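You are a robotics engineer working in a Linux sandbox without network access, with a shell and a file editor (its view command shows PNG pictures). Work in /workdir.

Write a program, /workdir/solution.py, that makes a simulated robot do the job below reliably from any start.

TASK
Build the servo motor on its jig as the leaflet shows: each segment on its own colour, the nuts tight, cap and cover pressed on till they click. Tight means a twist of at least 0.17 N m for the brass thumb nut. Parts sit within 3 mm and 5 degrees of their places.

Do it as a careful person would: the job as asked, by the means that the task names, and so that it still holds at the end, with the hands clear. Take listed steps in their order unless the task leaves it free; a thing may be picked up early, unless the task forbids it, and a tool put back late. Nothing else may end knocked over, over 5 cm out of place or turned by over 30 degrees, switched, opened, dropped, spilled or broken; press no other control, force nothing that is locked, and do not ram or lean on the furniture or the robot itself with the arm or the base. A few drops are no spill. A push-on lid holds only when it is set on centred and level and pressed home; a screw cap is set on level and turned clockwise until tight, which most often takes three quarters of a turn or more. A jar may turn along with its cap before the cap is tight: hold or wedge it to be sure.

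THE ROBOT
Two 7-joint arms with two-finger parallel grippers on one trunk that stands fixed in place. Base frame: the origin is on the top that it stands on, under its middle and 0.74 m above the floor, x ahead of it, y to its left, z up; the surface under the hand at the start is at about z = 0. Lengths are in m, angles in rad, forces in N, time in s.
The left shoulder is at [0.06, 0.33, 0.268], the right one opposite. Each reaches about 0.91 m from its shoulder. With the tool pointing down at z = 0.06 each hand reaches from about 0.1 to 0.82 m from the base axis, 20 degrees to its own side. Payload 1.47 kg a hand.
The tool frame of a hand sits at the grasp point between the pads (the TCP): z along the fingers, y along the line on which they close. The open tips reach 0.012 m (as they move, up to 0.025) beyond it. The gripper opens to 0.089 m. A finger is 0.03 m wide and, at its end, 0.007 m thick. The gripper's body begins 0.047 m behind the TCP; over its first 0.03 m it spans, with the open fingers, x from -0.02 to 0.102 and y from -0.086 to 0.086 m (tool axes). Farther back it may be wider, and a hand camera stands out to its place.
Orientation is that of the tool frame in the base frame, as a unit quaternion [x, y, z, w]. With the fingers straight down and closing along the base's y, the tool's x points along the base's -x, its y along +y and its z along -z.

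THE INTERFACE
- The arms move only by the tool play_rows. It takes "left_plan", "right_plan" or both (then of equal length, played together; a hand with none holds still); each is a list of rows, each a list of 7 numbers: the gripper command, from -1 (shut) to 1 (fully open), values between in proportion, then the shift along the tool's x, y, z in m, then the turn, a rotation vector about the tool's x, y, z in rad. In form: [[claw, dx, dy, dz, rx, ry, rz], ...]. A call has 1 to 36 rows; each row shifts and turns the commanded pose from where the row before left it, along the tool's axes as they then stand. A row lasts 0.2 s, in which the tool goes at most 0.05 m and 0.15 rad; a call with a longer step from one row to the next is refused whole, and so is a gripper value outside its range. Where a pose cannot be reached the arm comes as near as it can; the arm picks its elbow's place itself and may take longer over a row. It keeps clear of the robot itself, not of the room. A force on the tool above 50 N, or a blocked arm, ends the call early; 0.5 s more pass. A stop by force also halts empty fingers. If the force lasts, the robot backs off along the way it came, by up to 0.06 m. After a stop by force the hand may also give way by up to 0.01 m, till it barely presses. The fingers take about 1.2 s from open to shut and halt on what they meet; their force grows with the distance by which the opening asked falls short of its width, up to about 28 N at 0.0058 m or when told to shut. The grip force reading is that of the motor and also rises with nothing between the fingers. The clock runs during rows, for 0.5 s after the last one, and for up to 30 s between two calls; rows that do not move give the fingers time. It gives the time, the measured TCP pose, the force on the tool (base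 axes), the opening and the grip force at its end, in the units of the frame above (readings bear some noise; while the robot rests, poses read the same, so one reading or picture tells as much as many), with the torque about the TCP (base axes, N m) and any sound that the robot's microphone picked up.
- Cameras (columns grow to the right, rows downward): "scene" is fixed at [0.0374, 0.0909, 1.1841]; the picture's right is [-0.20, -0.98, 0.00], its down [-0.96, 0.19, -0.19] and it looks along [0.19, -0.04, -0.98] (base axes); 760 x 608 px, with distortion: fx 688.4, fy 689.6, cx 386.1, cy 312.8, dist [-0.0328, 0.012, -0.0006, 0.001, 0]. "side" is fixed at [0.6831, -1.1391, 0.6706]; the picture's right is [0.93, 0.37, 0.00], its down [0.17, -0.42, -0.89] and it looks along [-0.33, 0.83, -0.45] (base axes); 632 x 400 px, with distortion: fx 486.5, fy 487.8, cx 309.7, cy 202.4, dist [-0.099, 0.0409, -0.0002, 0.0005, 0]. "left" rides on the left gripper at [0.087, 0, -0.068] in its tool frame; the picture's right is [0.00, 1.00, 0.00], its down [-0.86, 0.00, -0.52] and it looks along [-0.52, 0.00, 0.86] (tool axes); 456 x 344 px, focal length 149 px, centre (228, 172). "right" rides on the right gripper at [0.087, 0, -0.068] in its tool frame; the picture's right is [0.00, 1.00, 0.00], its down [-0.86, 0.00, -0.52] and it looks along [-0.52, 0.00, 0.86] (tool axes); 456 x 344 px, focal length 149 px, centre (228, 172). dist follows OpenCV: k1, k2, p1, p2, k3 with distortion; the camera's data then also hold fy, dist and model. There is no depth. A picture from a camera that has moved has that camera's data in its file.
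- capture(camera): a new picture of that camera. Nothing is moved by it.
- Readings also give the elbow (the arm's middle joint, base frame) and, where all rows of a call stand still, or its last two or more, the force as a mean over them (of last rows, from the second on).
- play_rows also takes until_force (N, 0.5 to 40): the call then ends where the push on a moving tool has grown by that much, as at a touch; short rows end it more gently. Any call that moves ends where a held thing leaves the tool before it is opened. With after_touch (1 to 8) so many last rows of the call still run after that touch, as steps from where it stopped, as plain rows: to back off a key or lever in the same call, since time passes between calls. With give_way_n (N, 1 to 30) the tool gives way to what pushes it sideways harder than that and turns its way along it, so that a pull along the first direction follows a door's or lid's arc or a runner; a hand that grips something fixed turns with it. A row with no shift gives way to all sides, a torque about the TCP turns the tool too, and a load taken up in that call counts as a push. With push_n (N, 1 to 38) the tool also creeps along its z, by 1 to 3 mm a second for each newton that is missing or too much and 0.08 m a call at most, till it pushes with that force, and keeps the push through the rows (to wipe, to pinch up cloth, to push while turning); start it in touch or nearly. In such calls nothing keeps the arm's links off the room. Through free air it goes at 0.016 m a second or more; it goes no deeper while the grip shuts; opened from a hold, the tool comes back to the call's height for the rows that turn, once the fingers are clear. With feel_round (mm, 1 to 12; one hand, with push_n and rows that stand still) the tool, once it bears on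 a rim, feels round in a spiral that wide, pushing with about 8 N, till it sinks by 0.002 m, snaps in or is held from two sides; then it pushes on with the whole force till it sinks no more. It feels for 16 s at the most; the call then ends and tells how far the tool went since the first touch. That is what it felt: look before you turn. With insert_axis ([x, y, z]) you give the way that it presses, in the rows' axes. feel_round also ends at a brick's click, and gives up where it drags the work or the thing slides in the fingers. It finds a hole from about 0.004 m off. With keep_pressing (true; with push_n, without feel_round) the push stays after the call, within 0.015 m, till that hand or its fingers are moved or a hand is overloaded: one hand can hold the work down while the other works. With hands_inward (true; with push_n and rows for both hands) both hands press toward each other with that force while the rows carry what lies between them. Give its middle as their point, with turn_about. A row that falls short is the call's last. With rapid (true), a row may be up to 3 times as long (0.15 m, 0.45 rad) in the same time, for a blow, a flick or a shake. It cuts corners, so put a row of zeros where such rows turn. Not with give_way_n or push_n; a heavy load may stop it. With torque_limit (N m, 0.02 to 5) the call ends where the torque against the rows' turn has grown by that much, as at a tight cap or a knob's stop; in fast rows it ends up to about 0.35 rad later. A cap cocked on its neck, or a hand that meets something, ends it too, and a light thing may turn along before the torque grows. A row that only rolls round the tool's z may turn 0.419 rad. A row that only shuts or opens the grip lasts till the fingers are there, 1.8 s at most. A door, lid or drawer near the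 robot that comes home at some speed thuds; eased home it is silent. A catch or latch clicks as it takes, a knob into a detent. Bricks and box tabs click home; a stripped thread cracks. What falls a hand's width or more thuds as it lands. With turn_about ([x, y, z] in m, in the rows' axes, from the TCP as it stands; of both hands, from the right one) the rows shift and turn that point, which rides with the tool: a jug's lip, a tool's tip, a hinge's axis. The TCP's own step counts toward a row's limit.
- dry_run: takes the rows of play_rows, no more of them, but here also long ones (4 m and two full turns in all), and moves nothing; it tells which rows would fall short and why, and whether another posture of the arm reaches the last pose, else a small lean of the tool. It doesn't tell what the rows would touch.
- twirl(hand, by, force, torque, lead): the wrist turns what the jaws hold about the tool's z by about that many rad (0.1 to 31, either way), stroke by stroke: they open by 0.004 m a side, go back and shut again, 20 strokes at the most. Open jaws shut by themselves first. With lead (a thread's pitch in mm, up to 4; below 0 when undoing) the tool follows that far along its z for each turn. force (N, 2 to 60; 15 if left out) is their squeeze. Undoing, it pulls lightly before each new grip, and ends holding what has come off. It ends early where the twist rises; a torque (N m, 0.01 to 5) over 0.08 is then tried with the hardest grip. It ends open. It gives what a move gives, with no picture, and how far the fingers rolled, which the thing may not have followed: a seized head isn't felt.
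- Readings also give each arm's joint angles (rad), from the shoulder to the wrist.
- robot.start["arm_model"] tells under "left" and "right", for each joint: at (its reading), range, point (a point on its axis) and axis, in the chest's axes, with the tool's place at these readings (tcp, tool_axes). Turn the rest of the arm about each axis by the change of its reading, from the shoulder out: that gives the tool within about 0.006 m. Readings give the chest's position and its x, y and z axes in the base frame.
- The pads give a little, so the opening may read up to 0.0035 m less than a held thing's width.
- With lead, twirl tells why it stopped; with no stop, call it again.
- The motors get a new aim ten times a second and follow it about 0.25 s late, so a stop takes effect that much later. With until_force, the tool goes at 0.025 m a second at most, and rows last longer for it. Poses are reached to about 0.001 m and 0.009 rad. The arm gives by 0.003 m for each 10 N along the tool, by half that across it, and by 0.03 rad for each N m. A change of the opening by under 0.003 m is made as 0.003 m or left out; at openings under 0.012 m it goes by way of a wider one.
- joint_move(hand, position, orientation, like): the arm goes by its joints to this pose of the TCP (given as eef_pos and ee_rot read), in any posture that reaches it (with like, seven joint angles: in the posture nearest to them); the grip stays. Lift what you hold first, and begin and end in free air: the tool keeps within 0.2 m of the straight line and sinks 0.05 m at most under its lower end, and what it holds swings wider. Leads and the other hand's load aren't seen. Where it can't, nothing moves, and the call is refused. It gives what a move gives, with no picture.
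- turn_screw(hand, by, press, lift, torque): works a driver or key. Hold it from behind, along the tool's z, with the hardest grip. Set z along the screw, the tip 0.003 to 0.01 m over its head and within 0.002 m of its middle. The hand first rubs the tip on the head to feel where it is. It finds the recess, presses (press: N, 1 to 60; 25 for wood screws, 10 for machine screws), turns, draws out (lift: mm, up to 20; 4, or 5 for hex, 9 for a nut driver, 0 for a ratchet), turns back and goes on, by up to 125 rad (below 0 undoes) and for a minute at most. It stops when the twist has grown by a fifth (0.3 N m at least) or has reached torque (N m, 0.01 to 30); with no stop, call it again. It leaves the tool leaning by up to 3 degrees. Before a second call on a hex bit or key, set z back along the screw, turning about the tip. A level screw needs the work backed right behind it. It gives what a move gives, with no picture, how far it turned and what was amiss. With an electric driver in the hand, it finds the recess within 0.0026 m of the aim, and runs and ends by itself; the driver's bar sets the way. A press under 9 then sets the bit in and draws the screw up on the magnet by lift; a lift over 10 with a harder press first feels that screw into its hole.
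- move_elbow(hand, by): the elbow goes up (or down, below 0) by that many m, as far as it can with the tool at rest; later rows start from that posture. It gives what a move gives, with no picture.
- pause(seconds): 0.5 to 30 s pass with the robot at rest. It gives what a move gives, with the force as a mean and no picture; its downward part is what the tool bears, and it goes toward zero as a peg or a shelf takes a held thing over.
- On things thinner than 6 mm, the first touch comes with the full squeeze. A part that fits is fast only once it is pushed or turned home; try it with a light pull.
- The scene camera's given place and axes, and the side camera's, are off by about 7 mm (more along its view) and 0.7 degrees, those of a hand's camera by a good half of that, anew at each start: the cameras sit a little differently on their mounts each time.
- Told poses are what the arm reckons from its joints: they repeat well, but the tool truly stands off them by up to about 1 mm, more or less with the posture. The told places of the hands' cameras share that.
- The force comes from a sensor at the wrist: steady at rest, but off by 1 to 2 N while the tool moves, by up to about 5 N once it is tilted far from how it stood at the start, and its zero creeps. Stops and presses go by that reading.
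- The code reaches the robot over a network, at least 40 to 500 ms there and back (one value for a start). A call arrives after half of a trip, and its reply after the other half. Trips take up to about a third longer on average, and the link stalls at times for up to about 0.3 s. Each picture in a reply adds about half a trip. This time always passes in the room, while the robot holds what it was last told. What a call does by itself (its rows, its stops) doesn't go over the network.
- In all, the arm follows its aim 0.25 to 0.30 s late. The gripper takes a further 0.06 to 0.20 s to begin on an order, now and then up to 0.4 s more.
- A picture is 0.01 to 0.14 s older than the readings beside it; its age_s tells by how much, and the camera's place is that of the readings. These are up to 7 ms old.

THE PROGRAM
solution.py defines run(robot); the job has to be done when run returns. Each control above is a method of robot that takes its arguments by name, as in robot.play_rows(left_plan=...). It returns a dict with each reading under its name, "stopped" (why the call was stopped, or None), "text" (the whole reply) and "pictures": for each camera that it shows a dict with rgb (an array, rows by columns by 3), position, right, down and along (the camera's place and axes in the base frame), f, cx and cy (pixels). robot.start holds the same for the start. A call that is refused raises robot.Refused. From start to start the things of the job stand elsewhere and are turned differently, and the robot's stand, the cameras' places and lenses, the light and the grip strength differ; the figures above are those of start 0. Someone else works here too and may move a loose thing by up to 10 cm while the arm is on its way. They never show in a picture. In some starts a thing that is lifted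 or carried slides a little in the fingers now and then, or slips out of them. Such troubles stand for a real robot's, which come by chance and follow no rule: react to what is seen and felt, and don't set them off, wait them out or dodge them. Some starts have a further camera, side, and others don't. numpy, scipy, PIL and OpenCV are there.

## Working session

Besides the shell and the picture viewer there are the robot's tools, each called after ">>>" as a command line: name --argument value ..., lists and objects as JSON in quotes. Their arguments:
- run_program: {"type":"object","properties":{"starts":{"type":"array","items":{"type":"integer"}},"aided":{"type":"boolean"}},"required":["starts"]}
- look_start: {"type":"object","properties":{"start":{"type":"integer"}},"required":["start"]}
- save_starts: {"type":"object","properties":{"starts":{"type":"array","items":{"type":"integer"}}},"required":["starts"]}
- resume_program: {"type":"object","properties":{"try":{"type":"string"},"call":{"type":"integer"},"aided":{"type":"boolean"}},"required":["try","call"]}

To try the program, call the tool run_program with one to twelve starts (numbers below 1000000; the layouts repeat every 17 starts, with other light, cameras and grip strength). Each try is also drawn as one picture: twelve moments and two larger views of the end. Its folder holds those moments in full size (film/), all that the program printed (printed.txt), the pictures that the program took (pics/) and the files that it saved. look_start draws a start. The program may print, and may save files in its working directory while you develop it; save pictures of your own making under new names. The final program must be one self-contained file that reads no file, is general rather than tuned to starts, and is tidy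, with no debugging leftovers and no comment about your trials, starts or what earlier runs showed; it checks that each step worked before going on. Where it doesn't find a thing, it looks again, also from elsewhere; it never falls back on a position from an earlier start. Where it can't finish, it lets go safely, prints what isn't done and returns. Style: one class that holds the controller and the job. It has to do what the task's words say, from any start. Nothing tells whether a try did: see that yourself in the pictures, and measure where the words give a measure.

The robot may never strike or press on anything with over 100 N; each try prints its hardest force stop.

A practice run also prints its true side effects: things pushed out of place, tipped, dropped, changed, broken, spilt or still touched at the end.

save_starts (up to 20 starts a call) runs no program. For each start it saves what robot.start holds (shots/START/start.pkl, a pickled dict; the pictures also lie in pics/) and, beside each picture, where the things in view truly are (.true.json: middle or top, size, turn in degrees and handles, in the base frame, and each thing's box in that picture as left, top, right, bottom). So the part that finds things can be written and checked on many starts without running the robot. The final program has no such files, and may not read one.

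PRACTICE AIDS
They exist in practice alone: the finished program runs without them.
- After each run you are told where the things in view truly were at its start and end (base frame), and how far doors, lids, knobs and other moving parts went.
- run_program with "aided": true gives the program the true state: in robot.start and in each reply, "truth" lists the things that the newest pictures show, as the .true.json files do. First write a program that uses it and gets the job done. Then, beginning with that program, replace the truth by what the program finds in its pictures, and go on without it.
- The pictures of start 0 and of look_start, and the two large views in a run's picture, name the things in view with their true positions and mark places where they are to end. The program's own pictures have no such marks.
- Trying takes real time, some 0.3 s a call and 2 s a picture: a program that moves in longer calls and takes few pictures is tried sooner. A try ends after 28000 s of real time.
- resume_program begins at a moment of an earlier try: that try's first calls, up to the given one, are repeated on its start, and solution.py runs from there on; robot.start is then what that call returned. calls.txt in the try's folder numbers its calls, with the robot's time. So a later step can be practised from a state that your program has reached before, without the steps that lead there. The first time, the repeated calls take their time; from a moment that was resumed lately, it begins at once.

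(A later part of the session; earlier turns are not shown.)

View /workdir/v/m0.png

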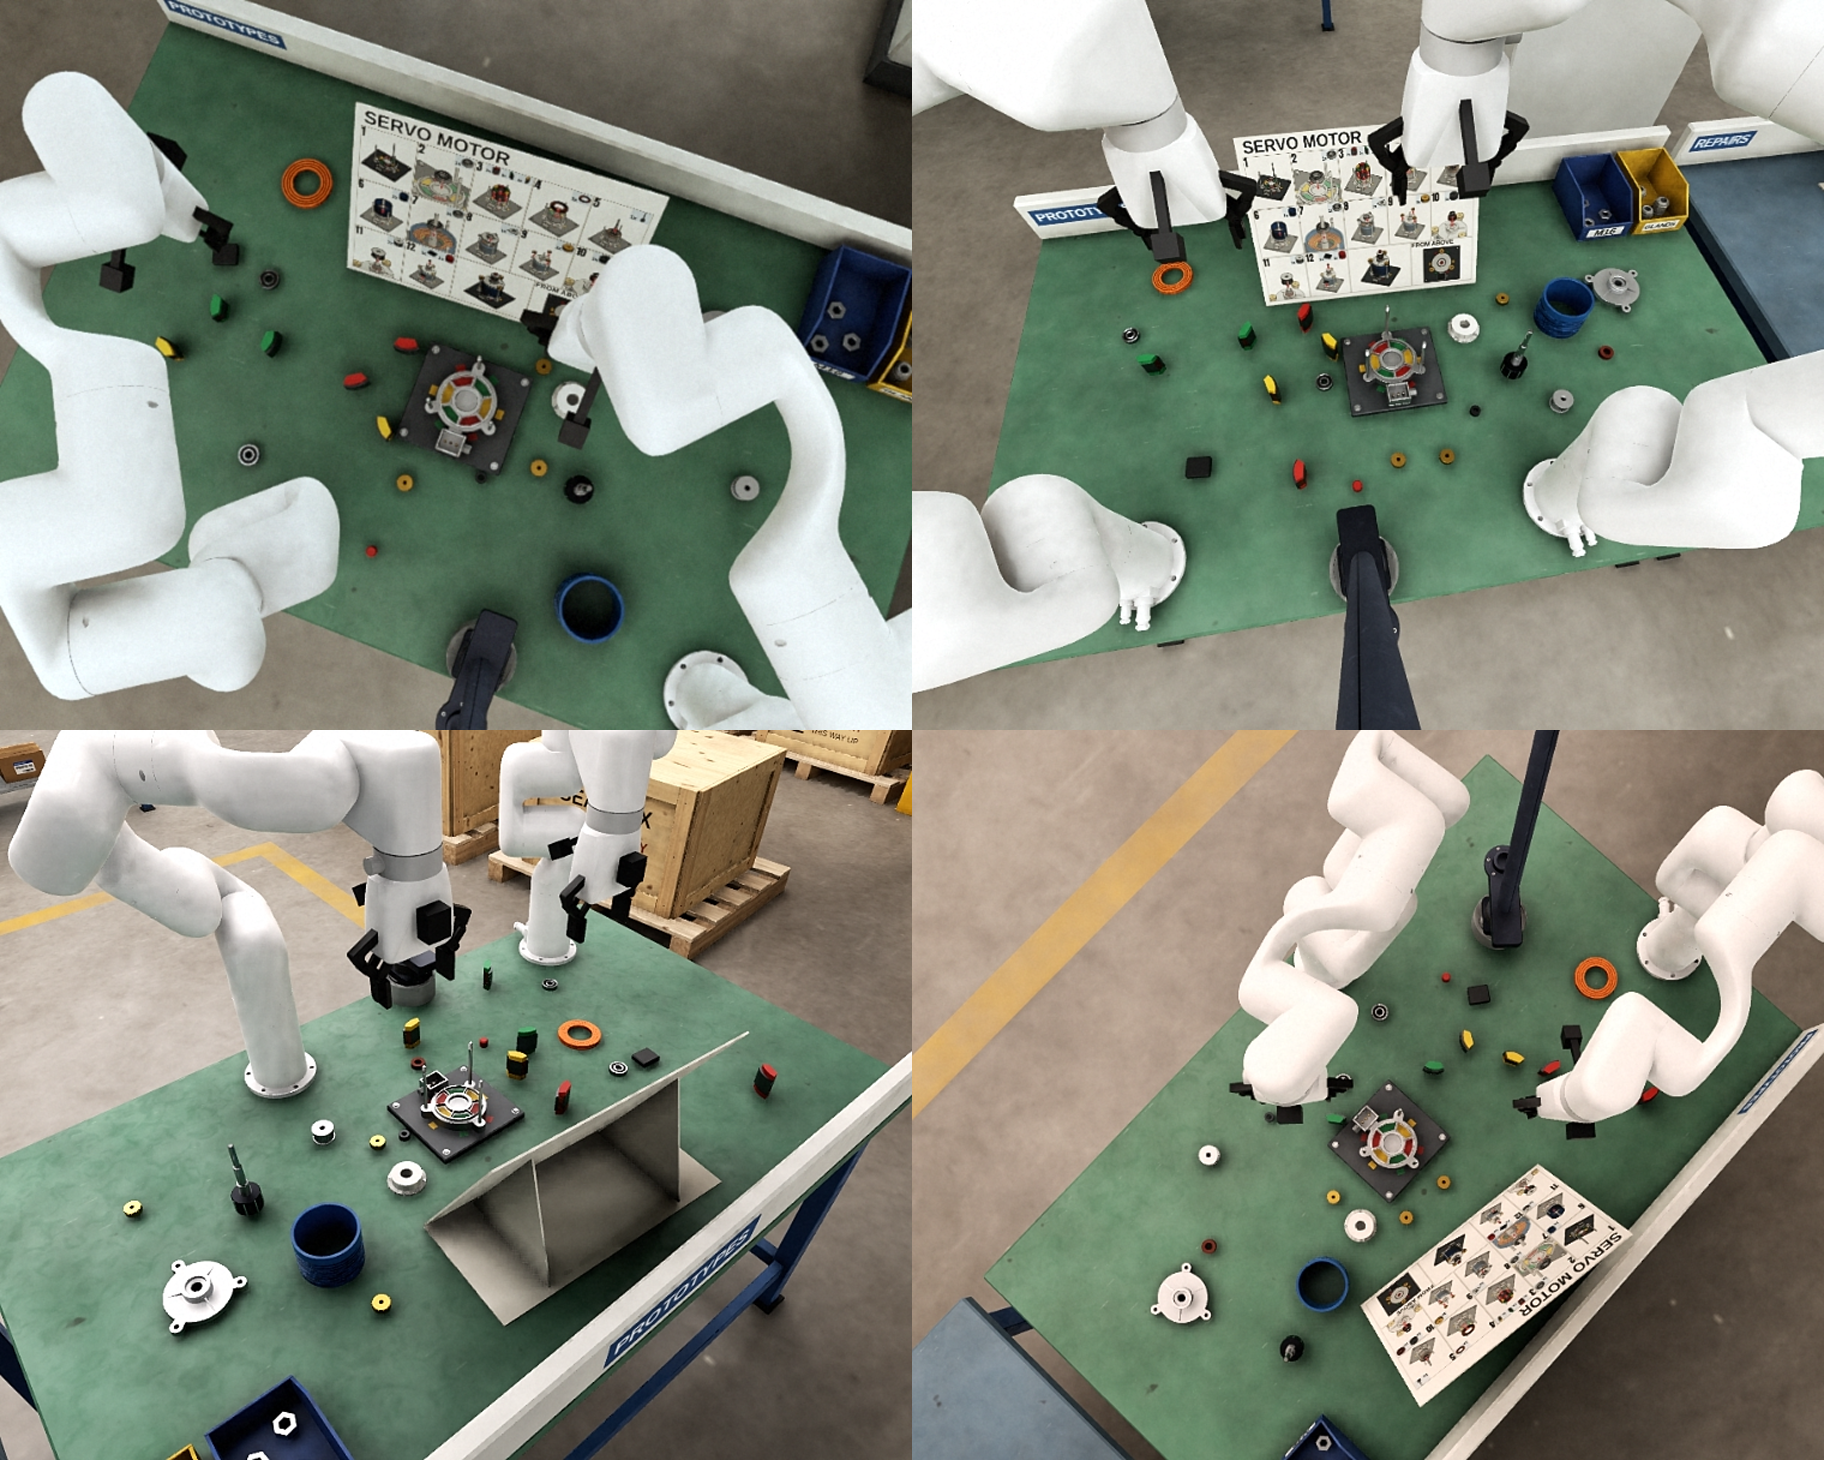

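View /workdir/v/m1.png

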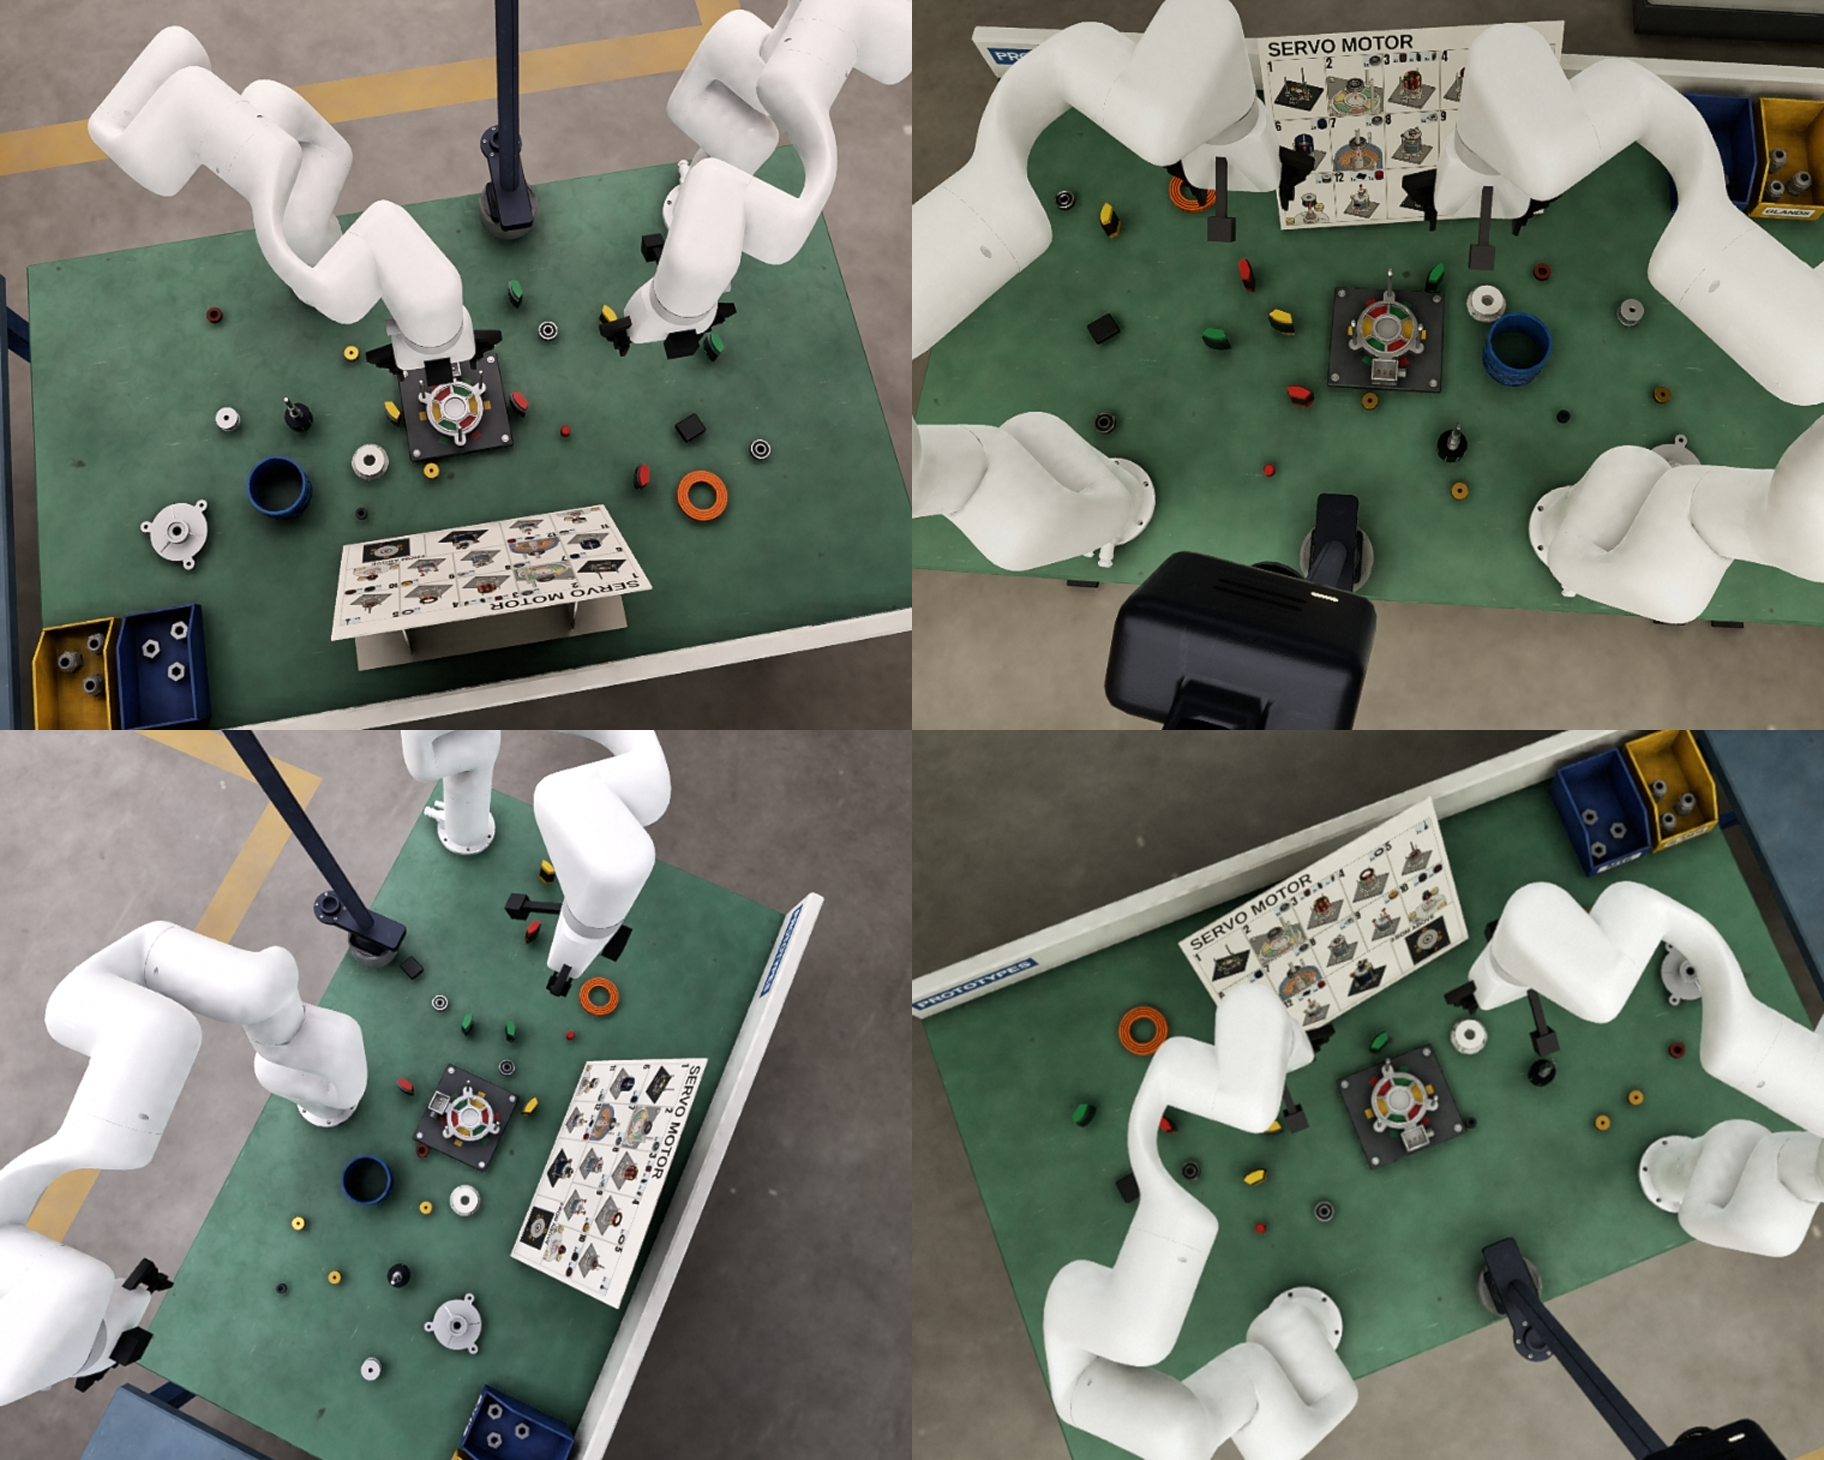

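View /workdir/v/m2.png

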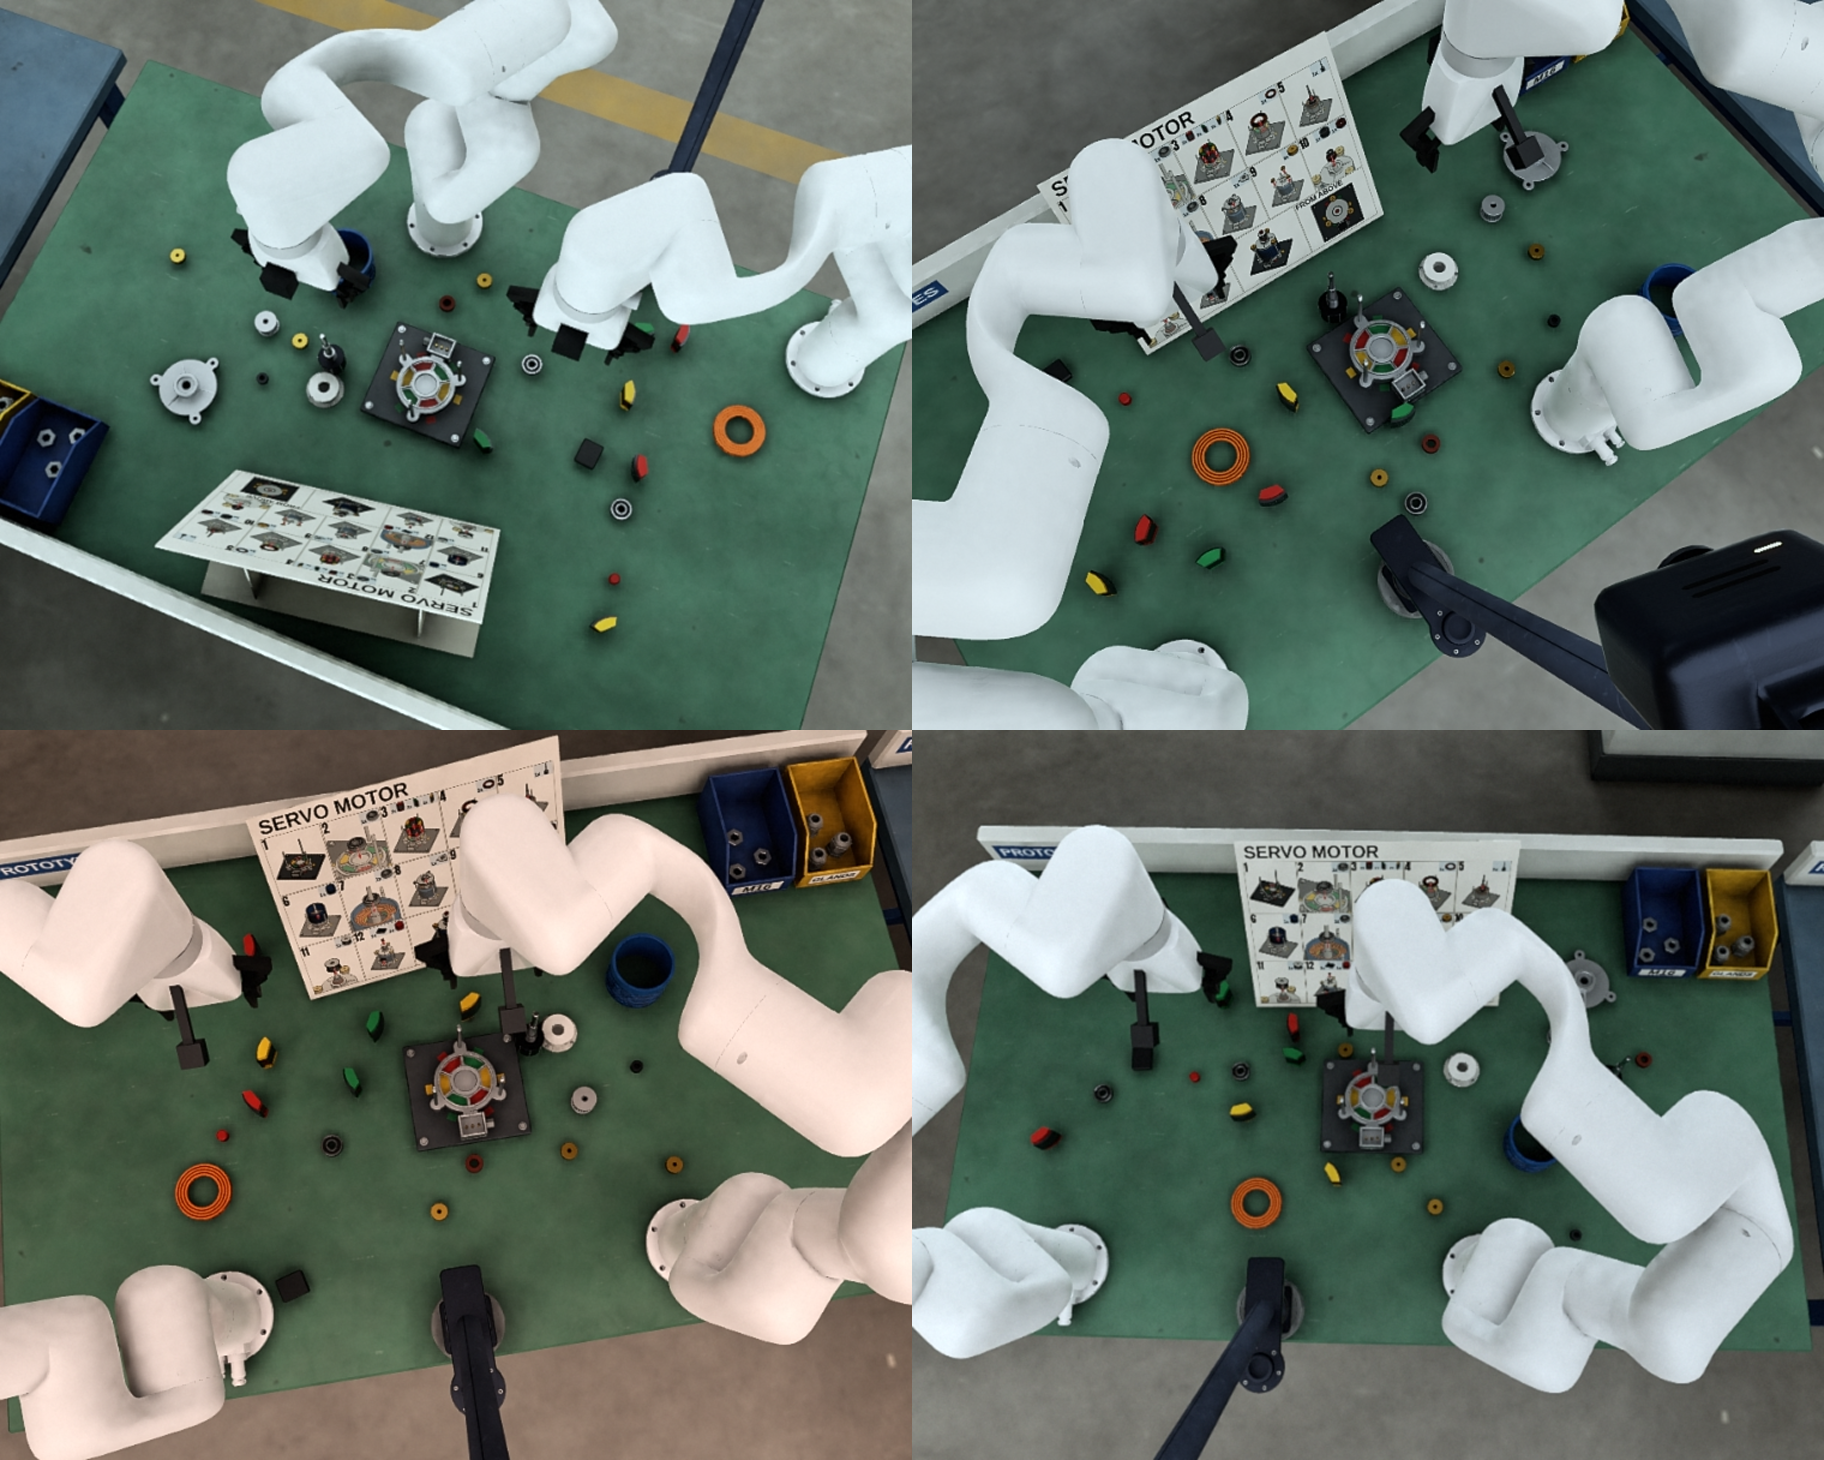

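```bash
cd /workdir; cat > tools/geo.py <<'E'
import numpy as np, cv2, json, pickle
def K(p): return np.array([[p['f'],0,p['cx']],[0,p.get('fy',p['f']),p['cy']],[0,0,1.]])
def Rm(p): return np.array([p['right'],p['down'],p['along']],float)
def ray(p,uv):
    uv=np.array(uv,float).reshape(-1,1,2)
    n=cv2.undistortPoints(uv,K(p),np.array(p.get('dist',np.zeros(5)),float)).reshape(-1,2)
    return np.c_[n,np.ones(len(n))]@Rm(p)
def back(p,uv,z):
    d=ray(p,uv); o=np.array(p['position'])
    return o+d*((z-o[2])/d[:,2])[:,None]
def proj(p,X):
    X=(np.array(X,float).reshape(-1,3)-np.array(p['position']))@Rm(p).T
    return cv2.projectPoints(X,np.zeros(3),np.zeros(3),K(p),np.array(p.get('dist',np.zeros(5)),float))[0].reshape(-1,2)
def load(f):
    p=json.load(open(f[:-4]+'.json')); p['rgb']=cv2.imread(f)[:,:,::-1].copy(); return p
def tri(ps,uvs):
    A=np.zeros((3,3));b=np.zeros(3)
    for p,uv in zip(ps,uvs):
        d=ray(p,uv)[0]; d/=np.linalg.norm(d); M=np.eye(3)-np.outer(d,d); A+=M; b+=M@np.array(p['position'])
    return np.linalg.solve(A,b)
E
python3 - <<'E'
import sys; sys.path.insert(0,'/workdir/tools')
from geo import *
np.set_printoptions(precision=3,suppress=True)
s=load('/workdir/shots/0/pics/000_scene.png'); r=load('/workdir/shots/0/pics/000_right.png')
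print(back(s,[(300,188),(520,140)],0))
print(tri([s,r],[(300,188),(320,133)]))
print(tri([s,r],[(258,34),(374,263)]))
print('jig',back(s,[(407,263)],0.025), 'white',back(s,[(481,219)],0.02),'cover',back(s,[(160,255)],0.01),'cap',back(s,[(313,363)],0.01))
print('nuts',back(s,[(497,267),(600,246)],0.014))
for k in range(17):
    T=json.load(open(f'/workdir/shots/{k}/pics/000_scene.true.json'))['things']
    print(k,[(t['name'].split()[-1][:4],t['centre'][0],t['centre'][1]) for t in T])
E
```

```text
[[ 0.524  0.153  0.   ]
 [ 0.537 -0.261  0.   ]]
[0.511 0.152 0.033]
[0.658 0.158 0.278]
jig [[ 0.341 -0.007  0.025]] white [[ 0.395 -0.152  0.02 ]] cover [[0.446 0.419 0.01 ]] cap [[0.203 0.186 0.01 ]]
nuts [[ 0.306 -0.161  0.014]
 [ 0.307 -0.349  0.014]]
0 [('bear', 0.169, 0.106), ('bear', 0.465, 0.078), ('segm', 0.329, 0.353), ('segm', 0.44, -0.007), ('segm', 0.354, 0.257), ('segm', 0.247, 0.526), ('segm', 0.209, 0.354), ('segm', 0.291, 0.172), ('ring', 0.452, 0.333), ('hous', 0.151, -0.071), ('roto', 0.079, -0.17), ('shie', 0.426, -0.364), ('seal', 0.292, -0.245), ('spac', 0.548, -0.343), ('pull', 0.143, -0.433), ('nut', 0.248, -0.102)]
1 [('bear', 0.415, 0.511), ('bear', 0.149, 0.433), ('segm', 0.256, 0.605), ('segm', 0.319, 0.46), ('segm', 0.386, 0.264), ('segm', 0.258, 0.251), ('segm', 0.341, 0.56), ('segm', 0.308, 0.315), ('ring', 0.583, 0.515), ('hous', 0.121, -0.12), ('roto', 0.274, -0.052), ('shie', 0.571, -0.186), ('seal', 0.247, -0.371), ('spac', 0.241, 0.089), ('pull', 0.365, -0.288), ('nut', 0.433, 0.058)]
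2 [('bear', 0.484, 0.38), ('bear', 0.327, 0.025), ('segm', 0.315, 0.113), ('segm', 0.434, 0.155), ('segm', 0.456, 0.043), ('segm', 0.385, 0.006), ('segm', 0.402, 0.329), ('segm', 0.157, 0.081), ('ring', 0.615, 0.305), ('hous', 0.397, -0.437), ('roto', 0.295, -0.313), ('shie', 0.436, -0.573), ('seal', 0.305, -0.5), ('spac', 0.229, -0.229), ('pull', 0.221, -0.381), ('nut', 0.154, -0.161)]
3 [('bear', 0.431, 0.144), ('bear', 0.163, 0.236), ('segm', 0.325, -0.006), ('segm', 0.079, 0.139), ('segm', 0.626, 0.297), ('segm', 0.137, -0.096), ('segm', 0.287, 0.052), ('segm', 0.434, -0.004), ('ring', 0.317, 0.163), ('hous', 0.448, -0.464), ('roto', 0.3, -0.512), ('shie', 0.391, -0.624), ('seal', 0.194, -0.125), ('spac', 0.323, -0.249), ('pull', 0.24, -0.35), ('nut', 0.312, -0.294)]
4 [('bear', 0.167, -0.233), ('bear', 0.298, -0.307), ('segm', 0.232, -0.075), ('segm', 0.367, -0.323), ('segm', 0.346, 0.259), ('segm', 0.266, 0.012), ('segm', 0.281, -0.137), ('segm', 0.288, 0.078), ('ring', 0.114, 0.183), ('hous', 0.666, -0.354), ('roto', 0.779, -0.413), ('shie', 0.687, -0.62), ('seal', 0.594, -0.564), ('spac', 0.359, -0.447), ('pull', 0.427, -0.559), ('nut', 0.511, -0.331)]
5 [('bear', 0.487, 0.329), ('bear', 0.228, 0.028), ('segm', 0.332, -0.252), ('segm', 0.161, -0.018), ('segm', 0.502, 0.123), ('segm', 0.23, 0.129), ('segm', 0.31, 0.288), ('segm', 0.351, -0.047), ('ring', 0.544, 0.218), ('hous', 0.424, -0.445), ('roto', 0.312, -0.403), ('shie', 0.46, -0.625), ('seal', 0.103, -0.527), ('spac', 0.481, -0.326), ('pull', 0.291, -0.521), ('nut', 0.432, -0.204)]
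6 [('bear', 0.175, 0.358), ('bear', 0.54, 0.484), ('segm', 0.34, 0.107), ('segm', 0.427, -0.118), ('segm', 0.229, 0.071), ('segm', 0.497, 0.397), ('segm', 0.306, 0.203), ('segm', 0.415, 0.168), ('ring', 0.572, 0.276), ('hous', 0.316, -0.242), ('roto', 0.166, -0.152), ('shie', 0.14, -0.477), ('seal', 0.458, -0.286), ('spac', 0.226, -0.317), ('pull', 0.396, -0.42), ('nut', 0.231, -0.031)]
7 [('bear', 0.363, -0.122), ('bear', 0.181, -0.057), ('segm', 0.264, 0.297), ('segm', 0.255, -0.08), ('segm', 0.293, 0.159), ('segm', 0.437, -0.18), ('segm', 0.34, -0.055), ('segm', 0.199, -0.25), ('ring', 0.474, 0.098), ('hous', 0.214, -0.446), ('roto', 0.346, -0.581), ('shie', 0.485, -0.609), ('seal', 0.281, -0.348), ('spac', 0.151, -0.703), ('pull', 0.373, -0.759), ('nut', 0.235, -0.639)]
8 [('bear', 0.219, 0.23), ('bear', 0.361, 0.411), ('segm', 0.374, 0.261), ('segm', 0.441, 0.046), ('segm', 0.447, 0.418), ('segm', 0.311, 0.313), ('segm', 0.508, 0.536), ('segm', 0.516, 0.318), ('ring', 0.61, 0.403), ('hous', 0.496, -0.274), ('roto', 0.295, -0.183), ('shie', 0.37, -0.482), ('seal', 0.248, -0.414), ('spac', 0.264, -0.047), ('pull', 0.2, -0.481), ('nut', 0.201, -0.315)]
9 [('bear', 0.242, -0.107), ('bear', 0.409, 0.101), ('segm', 0.581, 0.128), ('segm', 0.135, 0.037), ('segm', 0.119, 0.1), ('segm', 0.239, 0.052), ('segm', 0.392, -0.134), ('segm', 0.344, 0.103), ('ring', 0.224, 0.234), ('hous', 0.199, -0.448), ('roto', 0.355, -0.404), ('shie', 0.479, -0.612), ('seal', 0.194, -0.272), ('spac', 0.42, -0.5), ('pull', 0.334, -0.531), ('nut', 0.342, -0.469)]
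10 [('bear', 0.407, 0.021), ('bear', 0.083, -0.063), ('segm', 0.306, 0.001), ('segm', 0.191, -0.115), ('segm', 0.2, 0.095), ('segm', 0.232, 0.344), ('segm', 0.178, 0.207), ('segm', 0.26, 0.261), ('ring', 0.294, 0.124), ('hous', 0.106, -0.542), ('roto', 0.385, -0.13), ('shie', 0.422, -0.55), ('seal', 0.139, -0.13), ('spac', 0.185, -0.393), ('pull', 0.386, -0.431), ('nut', 0.14, -0.041)]
11 [('bear', 0.28, 0.157), ('bear', 0.576, 0.392), ('segm', 0.452, -0.075), ('segm', 0.364, 0.114), ('segm', 0.595, 0.237), ('segm', 0.429, 0.235), ('segm', 0.444, 0.068), ('segm', 0.354, 0.258), ('ring', 0.241, 0.349), ('hous', 0.466, -0.335), ('roto', 0.388, -0.154), ('shie', 0.358, -0.533), ('seal', 0.221, -0.044), ('spac', 0.329, -0.308), ('pull', 0.289, -0.219), ('nut', 0.16, 0.016)]
12 [('bear', 0.345, 0.307), ('bear', 0.388, 0.076), ('segm', 0.309, 0.062), ('segm', 0.518, 0.11), ('segm', 0.26, 0.384), ('segm', 0.211, -0.091), ('segm', 0.411, -0.016), ('segm', 0.461, -0.012), ('ring', 0.165, 0.035), ('hous', 0.272, -0.414), ('roto', 0.381, -0.54), ('shie', 0.569, -0.512), ('seal', 0.423, -0.612), ('spac', 0.125, -0.481), ('pull', 0.463, -0.466), ('nut', 0.165, -0.255)]
13 [('bear', 0.137, 0.043), ('bear', 0.525, 0.108), ('segm', 0.607, 0.217), ('segm', 0.379, 0.033), ('segm', 0.339, 0.351), ('segm', 0.438, -0.141), ('segm', 0.46, 0.245), ('segm', 0.468, -0.286), ('ring', 0.292, 0.045), ('hous', 0.408, -0.448), ('roto', 0.211, -0.323), ('shie', 0.448, -0.592), ('seal', 0.324, -0.267), ('spac', 0.288, -0.529), ('pull', 0.285, -0.444), ('nut', 0.287, -0.039)]
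14 [('bear', 0.343, 0.197), ('bear', 0.131, 0.117), ('segm', 0.352, 0.036), ('segm', 0.21, 0.027), ('segm', 0.286, 0.148), ('segm', 0.337, 0.418), ('segm', 0.291, 0.06), ('segm', 0.094, 0.017), ('ring', 0.488, 0.237), ('hous', 0.102, -0.121), ('roto', 0.385, -0.033), ('shie', 0.567, -0.397), ('seal', 0.357, -0.355), ('spac', 0.211, -0.3), ('pull', 0.23, -0.393), ('nut', 0.142, -0.233)]
15 [('bear', 0.259, 0.122), ('bear', 0.295, 0.198), ('segm', 0.415, 0.018), ('segm', 0.448, 0.19), ('segm', 0.43, 0.329), ('segm', 0.242, 0.403), ('segm', 0.381, 0.406), ('segm', 0.37, 0.271), ('ring', 0.57, 0.267), ('hous', 0.375, -0.366), ('roto', 0.239, -0.033), ('shie', 0.388, -0.528), ('seal', 0.455, -0.113), ('spac', 0.57, -0.36), ('pull', 0.26, -0.473), ('nut', 0.163, -0.437)]
16 [('bear', 0.583, 0.27), ('bear', 0.222, 0.08), ('segm', 0.172, 0.345), ('segm', 0.297, -0.226), ('segm', 0.386, 0.201), ('segm', 0.577, 0.14), ('segm', 0.444, 0.176), ('segm', 0.336, 0.035), ('ring', 0.374, 0.356), ('hous', 0.416, -0.362), ('roto', 0.188, -0.306), ('shie', 0.321, -0.642), ('seal', 0.242, -0.439), ('spac', 0.288, -0.435), ('pull', 0.504, -0.472), ('nut', 0.508, -0.404)]
```

```bash
cd /workdir; cat > tools/base.py <<'E'
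import numpy as np, time, os, pickle
from scipy.spatial.transform import Rotation as Rot
np.set_printoptions(precision=4,suppress=True,linewidth=200)
DOWN=np.diag([-1.,1,-1])
def down(yaw=0,tilt=0):
    return Rot.from_euler('z',yaw).as_matrix()@DOWN@Rot.from_euler('y',tilt).as_matrix()
class B:
    def __init__(s,robot):
        s.r=robot; s.s=robot.start; s.claw={'left':1.,'right':1.}
    def pose(s,h): return np.array(s.s[h+'_eef_pos']),Rot.from_quat(s.s[h+'_ee_rot']).as_matrix()
    def rows(s,h,p,R,step=0.045,ang=0.14):
        p0,R0=s.pose(h)
        if R is None: R=R0
        rv=Rot.from_matrix(R0.T@R).as_rotvec()
        n=int(max(1,np.ceil(np.linalg.norm(p-p0)/step),np.ceil(np.linalg.norm(rv)/ang)))
        out=[];Rc=R0
        for i in range(n):
            out.append([s.claw[h],*(Rc.T@(p-p0)/n),*(rv/n)]); Rc=Rc@Rot.from_rotvec(rv/n).as_matrix()
        return [[float(x) for x in r] for r in out]
    def move(s,h,p,R=None,step=0.045,**k):
        p=np.array(p,float)
        rows=s.rows(h,p,R,step)
        for i in range(0,len(rows),36):
            s.s=s.r.play_rows(**{h+'_plan':rows[i:i+36]},**k)
            if s.s['stopped']: print('STOPPED',s.s['stopped']); break
        e=s.pose(h)[0]-p
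        if np.linalg.norm(e)>0.002 and not k: print('short',h,p,e)
        return s.s
    def cap(s,c,name=None):
        r=s.r.capture(camera=c)
        return r['pictures'][c]
E
cat > solution.py <<'E'
import sys,os,time
import numpy as np
def run(robot):
    print(os.getcwd(), os.listdir('.'), os.path.exists('/workdir/tools/base.py'))
    print([a for a in dir(robot) if not a.startswith('_')])
    t=time.time()
    r=robot.play_rows(right_plan=[[1,0.02,0,0,0,0,0]]*3)
    print(r['text'],list(r),list(r['pictures']),time.time()-t)
    t=time.time()
    r=robot.capture(camera='right')
    print(r['text'],list(r),list(r['pictures']),time.time()-t)
    print({k:v for k,v in r['pictures']['right'].items() if k!='rgb'})
    print(r.get('truth'))
    r=robot.dry_run(right_plan=[[1,0.3,0,0.2,0,0,0],[1,0,0,0,0,0,3.0],[1,0,0,0,0,0,3.0]])
    print(r)
    r=robot.dry_run(right_plan=[[1,-0.8,0,0.2,0,0,0]])
    print(r)
    r=robot.dry_run(right_plan=[[1,0.03,0,0.02,0,0,0]])
    print(r)
    r=robot.pause(seconds=0.5)
    print(r)
E
```

```text
(no output)
```

>>> run_program --starts '[0]' --aided true

```text
start 0: the program ran to its end; ended at 2 s after 6 calls; force stops 0; side effects: none; picture: runs/002_start0/film.png
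truly, at the start (base frame, m): motor bearing middle [0.169, 0.106, 0.005], turned 122.0 degrees; motor bearing middle [0.465, 0.078, 0.005], turned -80.0 degrees; yellow stator segment middle [0.329, 0.353, 0.026], turned 98.0 degrees; green stator segment middle [0.44, -0.007, 0.026], turned -22.0 degrees; red stator segment middle [0.354, 0.257, 0.026], turned 170.0 degrees; yellow stator segment middle [0.247, 0.526, 0.026], turned -173.0 degrees; green stator segment middle [0.209, 0.354, 0.026], turned 116.0 degrees; red stator segment middle [0.291, 0.172, 0.026], turned -33.0 degrees; orange bus ring middle [0.452, 0.333, 0.005], turned 64.0 degrees; blue stator housing middle [0.151, -0.071, 0.034], turned -170.0 degrees; servo rotor middle [0.079, -0.17, 0.07], turned -94.0 degrees; front shield middle [0.426, -0.364, 0.014], turned 91.0 degrees; brown lip seal middle [0.292, -0.245, 0.005], turned -33.0 degrees; black shaft spacer middle [0.548, -0.343, 0.005], turned 97.0 degrees; toothed pulley middle [0.143, -0.433, 0.011], turned 170.0 degrees; brass thumb nut middle [0.248, -0.102, 0.007], turned -54.0 degrees
truly, at the end (base frame, m): motor bearing middle [0.169, 0.106, 0.005], turned 122.0 degrees; motor bearing middle [0.465, 0.078, 0.005], turned -80.0 degrees; yellow stator segment middle [0.329, 0.353, 0.026], turned 98.0 degrees; green stator segment middle [0.44, -0.007, 0.026], turned -22.0 degrees; red stator segment middle [0.354, 0.257, 0.026], turned 170.0 degrees; yellow stator segment middle [0.247, 0.526, 0.026], turned -173.0 degrees; green stator segment middle [0.209, 0.354, 0.026], turned 116.0 degrees; red stator segment middle [0.291, 0.172, 0.026], turned -33.0 degrees; orange bus ring middle [0.452, 0.333, 0.005], turned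 64.0 degrees; blue stator housing middle [0.151, -0.071, 0.034], turned -170.0 degrees; servo rotor middle [0.079, -0.17, 0.07], turned -94.0 degrees; front shield middle [0.426, -0.364, 0.014], turned 91.0 degrees; brown lip seal middle [0.292, -0.245, 0.005], turned -33.0 degrees; black shaft spacer middle [0.548, -0.343, 0.005], turned 97.0 degrees; toothed pulley middle [0.143, -0.433, 0.011], turned 170.0 degrees; brass thumb nut middle [0.248, -0.102, 0.007], turned -54.0 degrees
 [0.068, -0.3151, 0.565], 'chest position': [0.0, 0.0, 0.268], 'chest axes': [[1.0, 0.0, 0.0], [0.0, 1.0, 0.0], [0.0, 0.0, 1.0]], 'truth': [{'name': 'motor bearing', 'centre': [0.169, 0.106, 0.005], 'size': [0.032, 0.032, 0.01], 'yaw': 122.0, 'tilt': 0, 'foot_top_z': [0.0, 0.01]}, {'name': 'motor bearing', 'centre': [0.465, 0.078, 0.005], 'size': [0.032, 0.032, 0.01], 'yaw': -80.0, 'tilt': 0, 'foot_top_z': [0.0, 0.01]}, {'name': 'yellow stator segment', 'centre': [0.329, 0.353, 0.026], 'size': [0.018, 0.04, 0.051], 'yaw': 98.0, 'tilt': 0, 'foot_top_z': [0.0, 0.051]}, {'name': 'green stator segment', 'centre': [0.44, -0.007, 0.026], 'size': [0.018, 0.04, 0.051], 'yaw': -22.0, 'tilt': 0, 'foot_top_z': [0.0, 0.051]}, {'name': 'red stator segment', 'centre': [0.354, 0.257, 0.026], 'size': [0.018, 0.04, 0.051], 'yaw': 170.0, 'tilt': 0, 'foot_top_z': [0.0, 0.051]}, {'name': 'yellow stator segment', 'centre': [0.247, 0.526, 0.026], 'size': [0.018, 0.04, 0.051], 'yaw': -173.0, 'tilt': 0, 'foot_top_z': [0.0, 0.051]}, {'name': 'green stator segment', 'centre': [0.209, 0.354, 0.026], 'size': [0.018, 0.04, 0.051], 'yaw': 116.0, 'tilt': 0, 'foot_top_z': [0.0, 0.051]}, {'name': 'red stator segment', 'centre': [0.291, 0.172, 0.026], 'size': [0.018, 0.04, 0.051], 'yaw': -33.0, 'tilt': 0, 'foot_top_z': [0.0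, 0.051]}, {'name': 'orange bus ring', 'centre': [0.452, 0.333, 0.005], 'size': [0.08, 0.08, 0.01], 'yaw': 64.0, 'tilt': 0, 'foot_top_z': [0.0, 0.01]}, {'name': 'blue stator housing', 'centre': [0.151, -0.071, 0.034], 'size': [0.092, 0.092, 0.068], 'yaw': -170.0, 'tilt': 0, 'foot_top_z': [0.0, 0.068]}, {'name': 'servo rotor', 'centre': [0.079, -0.17, 0.07], 'size': [0.042, 0.042, 0.139], 'yaw': -94.0, 'tilt': 0, 'foot_top_z': [0.0, 0.139]}, {'name': 'front shield', 'centre': [0.426, -0.364, 0.014], 'size': [0.111, 0.109, 0.027], 'yaw': 91.0, 'tilt': 0, 'foot_top_z': [0.0, 0.027]}, {'name': 'brown lip seal', 'centre': [0.292, -0.245, 0.005], 'size': [0.026, 0.026, 0.01], 'yaw': -33.0, 'tilt': 0, 'foot_top_z': [0.0, 0.01]}, {'name': 'black shaft spacer', 'centre': [0.548, -0.343, 0.005], 'size': [0.018, 0.018, 0.01], 'yaw': 97.0, 'tilt': 0, 'foot_top_z': [0.0, 0.01]}, {'name': 'toothed pulley', 'centre': [0.143, -0.433, 0.011], 'size': [0.035, 0.035, 0.022], 'yaw': 170.0, 'tilt': 0, 'foot_top_z': [0.0, 0.022]}, {'name': 'brass thumb nut', 'centre': [0.248, -0.102, 0.007], 'size': [0.024, 0.024, 0.014], 'yaw': -54.0, 'tilt': 0, 'foot_top_z': [0.0, 0.014]}], 'pictures': {}}
```

```bash
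cd /workdir; ls -R runs/002_start0 | head -40; python3 - <<'E'
import re
t=open('/workdir/runs/002_start0/printed.txt').read()
t=re.sub(r"'truth': \[.*?\}\], ","",t)
for l in t.split('\n'): print(l[:900])
E
cat runs/002_start0/calls.txt
```

```text
runs/002_start0:
calls.txt
film
film.png
pics
printed.txt
solution.py

runs/002_start0/film:
00_0s.png
01_0s.png
02_0s.png
03_0s.png
04_0s.png
05_0s.png
06_2s.png
07_2s.png
08_2s.png
09_2s.png
10_2s.png
11_2s.png

runs/002_start0/pics:
000_left.json
000_left.png
000_right.json
000_right.png
000_scene.json
000_scene.png
000_side.json
000_side.png
002_right.json
002_right.png
/workdir/runs/002_start0 ['.link', 'solution.py', 'printed.txt', 'pics'] True
['Refused', 'start']
t: 1.2
left_eef_pos: [0.3928, 0.2446, 0.3619]
left_ee_rot: [0.0, 1.0, 0.0, 0.0]
left_wrist_force: [-0.1, 0.0, -0.2]
left_wrist_torque: [0.0, -0.01, 0.0]
left_grip_width: 0.0888
left_grip_force: 0.0
left_joint angles: [1.346, -0.695, -0.728, 2.061, -0.442, 1.63, -2.426]
left_elbow: [0.059, 0.4909, 0.518]
right_eef_pos: [0.4255, -0.0838, 0.345]
right_ee_rot: [0.001, 1.0, 0.0, 0.001]
right_wrist_force: [-0.1, 0.1, -0.4]
right_wrist_torque: [-0.03, -0.02, 0.0]
right_grip_width: 0.0888
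right_grip_force: 0.1
right_joint angles: [0.36, -0.133, 0.216, 1.848, 0.026, 1.422, -2.571]
right_elbow: [0.0669, -0.3149, 0.5649]
right joints allow a turn about the tool's z of: [5.585, -0.524]
chest position: [0.0, 0.0, 0.268]
chest axes: [[1.0, 0.0, 0.0], [0.0, 1.0, 0.0], [0.0, 0.0, 1.0]] ['stopped', 'text', 't', 'left_eef_pos', 'left_ee_rot', 'left_wrist_force', 'left_wrist_torque', 'left_grip_width', 'left_grip_force', 'left_joint angles', 'left_elbow', 'right_eef_pos', 'right_ee_rot', 'right_wrist_force', 'right_wrist_torque', 'right_grip_width', 'right_grip_force', 'right_joint angles', 'right_elbow', "right joints allow a turn about the tool's z of", 'chest position', 'chest axes', 'truth', 'pictures'] [] 0.5153212547302246
taken ['stopped', 'text', 'taken', 'truth', 'pictures'] ['right'] 0.27021288871765137
{'position': array([ 0.3392, -0.0834,  0.4116]), 'right': array([0.0026, 1.    , 0.0013]), 'down': array([ 0.8548, -0.0029,  0.5189]), 'along': array([ 5.189e-01, -3.000e-04, -8.548e-01]), 'f': 149.2, 'cx': 228.0, 'cy': 172.0, 'age_s': 0.044}
[{'name': 'motor bearing', 'centre': [0.169, 0.106, 0.005], 'size': [0.032, 0.032, 0.01], 'yaw': 122.0, 'tilt': 0, 'foot_top_z': [0.0, 0.01]}, {'name': 'motor bearing', 'centre': [0.465, 0.078, 0.005], 'size': [0.032, 0.032, 0.01], 'yaw': -80.0, 'tilt': 0, 'foot_top_z': [0.0, 0.01]}, {'name': 'yellow stator segment', 'centre': [0.329, 0.353, 0.026], 'size': [0.018, 0.04, 0.051], 'yaw': 98.0, 'tilt': 0, 'foot_top_z': [0.0, 0.051]}, {'name': 'green stator segment', 'centre': [0.44, -0.007, 0.026], 'size': [0.018, 0.04, 0.051], 'yaw': -22.0, 'tilt': 0, 'foot_top_z': [0.0, 0.051]}, {'name': 'red stator segment', 'centre': [0.354, 0.257, 0.026], 'size': [0.018, 0.04, 0.051], 'yaw': 170.0, 'tilt': 0, 'foot_top_z': [0.0, 0.051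]}, {'name': 'yellow stator segment', 'centre': [0.247, 0.526, 0.026], 'size': [0.018, 0.04, 0.051], 'yaw': -173.0, 'tilt': 0, 'foot_top_z': [0.0, 0.051]}, {'name': 'green
{'stopped': None, 'text': 'every row is in reach', 'every row is in reach': '', 'pictures': {}}
{'stopped': None, 'text': 'right hand would fall short: row 1 (row 1: the arm is stretched; short by 0.558 m and 0.0 rad; no clear posture reaches the last pose from here)', 'right hand would fall short': 'row 1 (row 1: the arm is stretched; short by 0.558 m and 0.0 rad; no clear posture reaches the last pose from here)', 'pictures': {}}
{'stopped': None, 'text': 'every row is in reach', 'every row is in reach': '', 'pictures': {}}
{'stopped': None, 'text': 't: 2.5\nleft_eef_pos: [0.3927, 0.2446, 0.3619]\nleft_ee_rot: [0.0, 1.0, 0.0, 0.0]\nleft_wrist_force: [0.0, -0.2, -0.1]\nleft_mean force: [0.0, -0.05, 0.0]\nleft_wrist_torque: [0.03, 0.0, 0.0]\nleft_grip_width: 0.0888\nleft_grip_force: 0.2\nleft_joint angles: [1.346, -0.695, -0.728, 2.061, -0.442, 1.63, -2.426]\nleft_elbow: [0.059, 0.4909, 0.518]\nright_eef_pos: [0.426, -0.0838, 0.3451]\nright_ee_rot: [0.001, 1.0, 0.0, 0.0]\nright_wrist_force: [-0.1, 0.2, -0.4]\nright_mean force: [-0.08, 0.24, -0.48]\nright_wrist_torque: [-0.04, -0.02, -0.01]\nright_grip_width: 0.0888\nright_grip_force: 0.0\nright_joint angles: [0.36, -0.131, 0.215, 1.845, 0.028, 1.424, -2.571]\nright_elbow: [0.068, -0.3151, 0.565]\nchest position: [0.0, 0.0, 0.268]\nchest axes: [[1.0, 0.0, 0.0], [0.0, 1.0, 0.0], [0.0, 0.0, 1.0]]', 't': 2.5, 'left_eef_pos': [0.3927, 0.2446, 0.3619], 'left_ee_rot

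1 1.2 s play_rows
2 1.2 s capture
3 1.3 s dry_run
4 1.4 s dry_run
5 1.4 s dry_run
6 2.5 s pause
```

```bash
cd /workdir; cat > solution.py <<'E'
import sys,os,time
sys.path.insert(0,'/workdir/tools')
from base import *
def run(robot):
    b=B(robot)
    b.move('left',[0.25,0.45,0.3])
    # leaflet: plane from (0.51,.,0.03) to (0.658,.,0.278)
    n=np.array([-0.86,0,0.51])
    R=down(0,-0.75)
    print(R)
    for s in (0.22,0.13,0.04):
      for y in (0.08,0.0,-0.08,-0.16):
        tgt=np.array([0.515+0.51*s,y,0.033+0.86*s])
        cam=tgt+n*0.125
        p=cam-R@np.array([0.087,0,-0.068])
        if p[2]<0.10: p=p+np.array([0.51,0,0.86])*(0.10-p[2])/0.86
        b.move('right',p,R)
        b.cap('right')
        print(p,b.s['right_joint angles'])
    b.move('right',p+[-0.05,0,0.15],R)
    b.move('right',[0.36,0,0.25],down())
    for yaw in (0,0.8,1.6,2.4,3.14):
        R=down(-yaw)
        b.move('right',np.array([0.341,-0.007,0.15])-R@np.array([0.03,0,0]),R)
        b.cap('right')
        print(b.s['right_joint angles'])
E
python3 -c "
import sys; sys.path.insert(0,'tools')
from base import *
print(down(0,-0.75), down(0,0.75))
R=down(0,-0.75)
print(R@np.array([0.087,0,-0.068]),R@np.array([-0.52,0,0.86]))
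"
```

```text
[[-0.7317  0.      0.6816]
 [ 0.      1.      0.    ]
 [-0.6816  0.     -0.7317]] [[-0.7317  0.     -0.6816]
 [ 0.      1.      0.    ]
 [ 0.6816  0.     -0.7317]]
[-0.11    0.     -0.0095] [ 0.9667  0.     -0.2748]
```

```bash
cd /workdir; cat > solution.py <<'E'
import sys,os,time
sys.path.insert(0,'/workdir/tools')
from base import *
def run(robot):
    b=B(robot)
    b.move('left',[0.25,0.45,0.3])
    n=np.array([-0.86,0,0.51])
    R=down(0,-0.9)
    for s in (0.21,0.14,0.075):
      for y in (0.08,0.0,-0.08,-0.16):
        tgt=np.array([0.515+0.51*s,y,0.033+0.86*s])
        cam=tgt+n*0.115
        p=cam-R@np.array([0.087,0,-0.068])
        b.move('right',p,R)
        b.cap('right')
        print(p,b.s['right_joint angles'])
    b.move('right',p+[-0.05,0,0.15],R)
    b.move('right',[0.36,0,0.25],down())
    for yaw in (0,0.8,1.6,2.4,3.14):
        R=down(-yaw)
        b.move('right',np.array([0.341,-0.007,0.16])-R@np.array([0.03,0,0]),R)
        b.cap('right')
        print(b.s['right_joint angles'])
E
```

```text
(no output)
```

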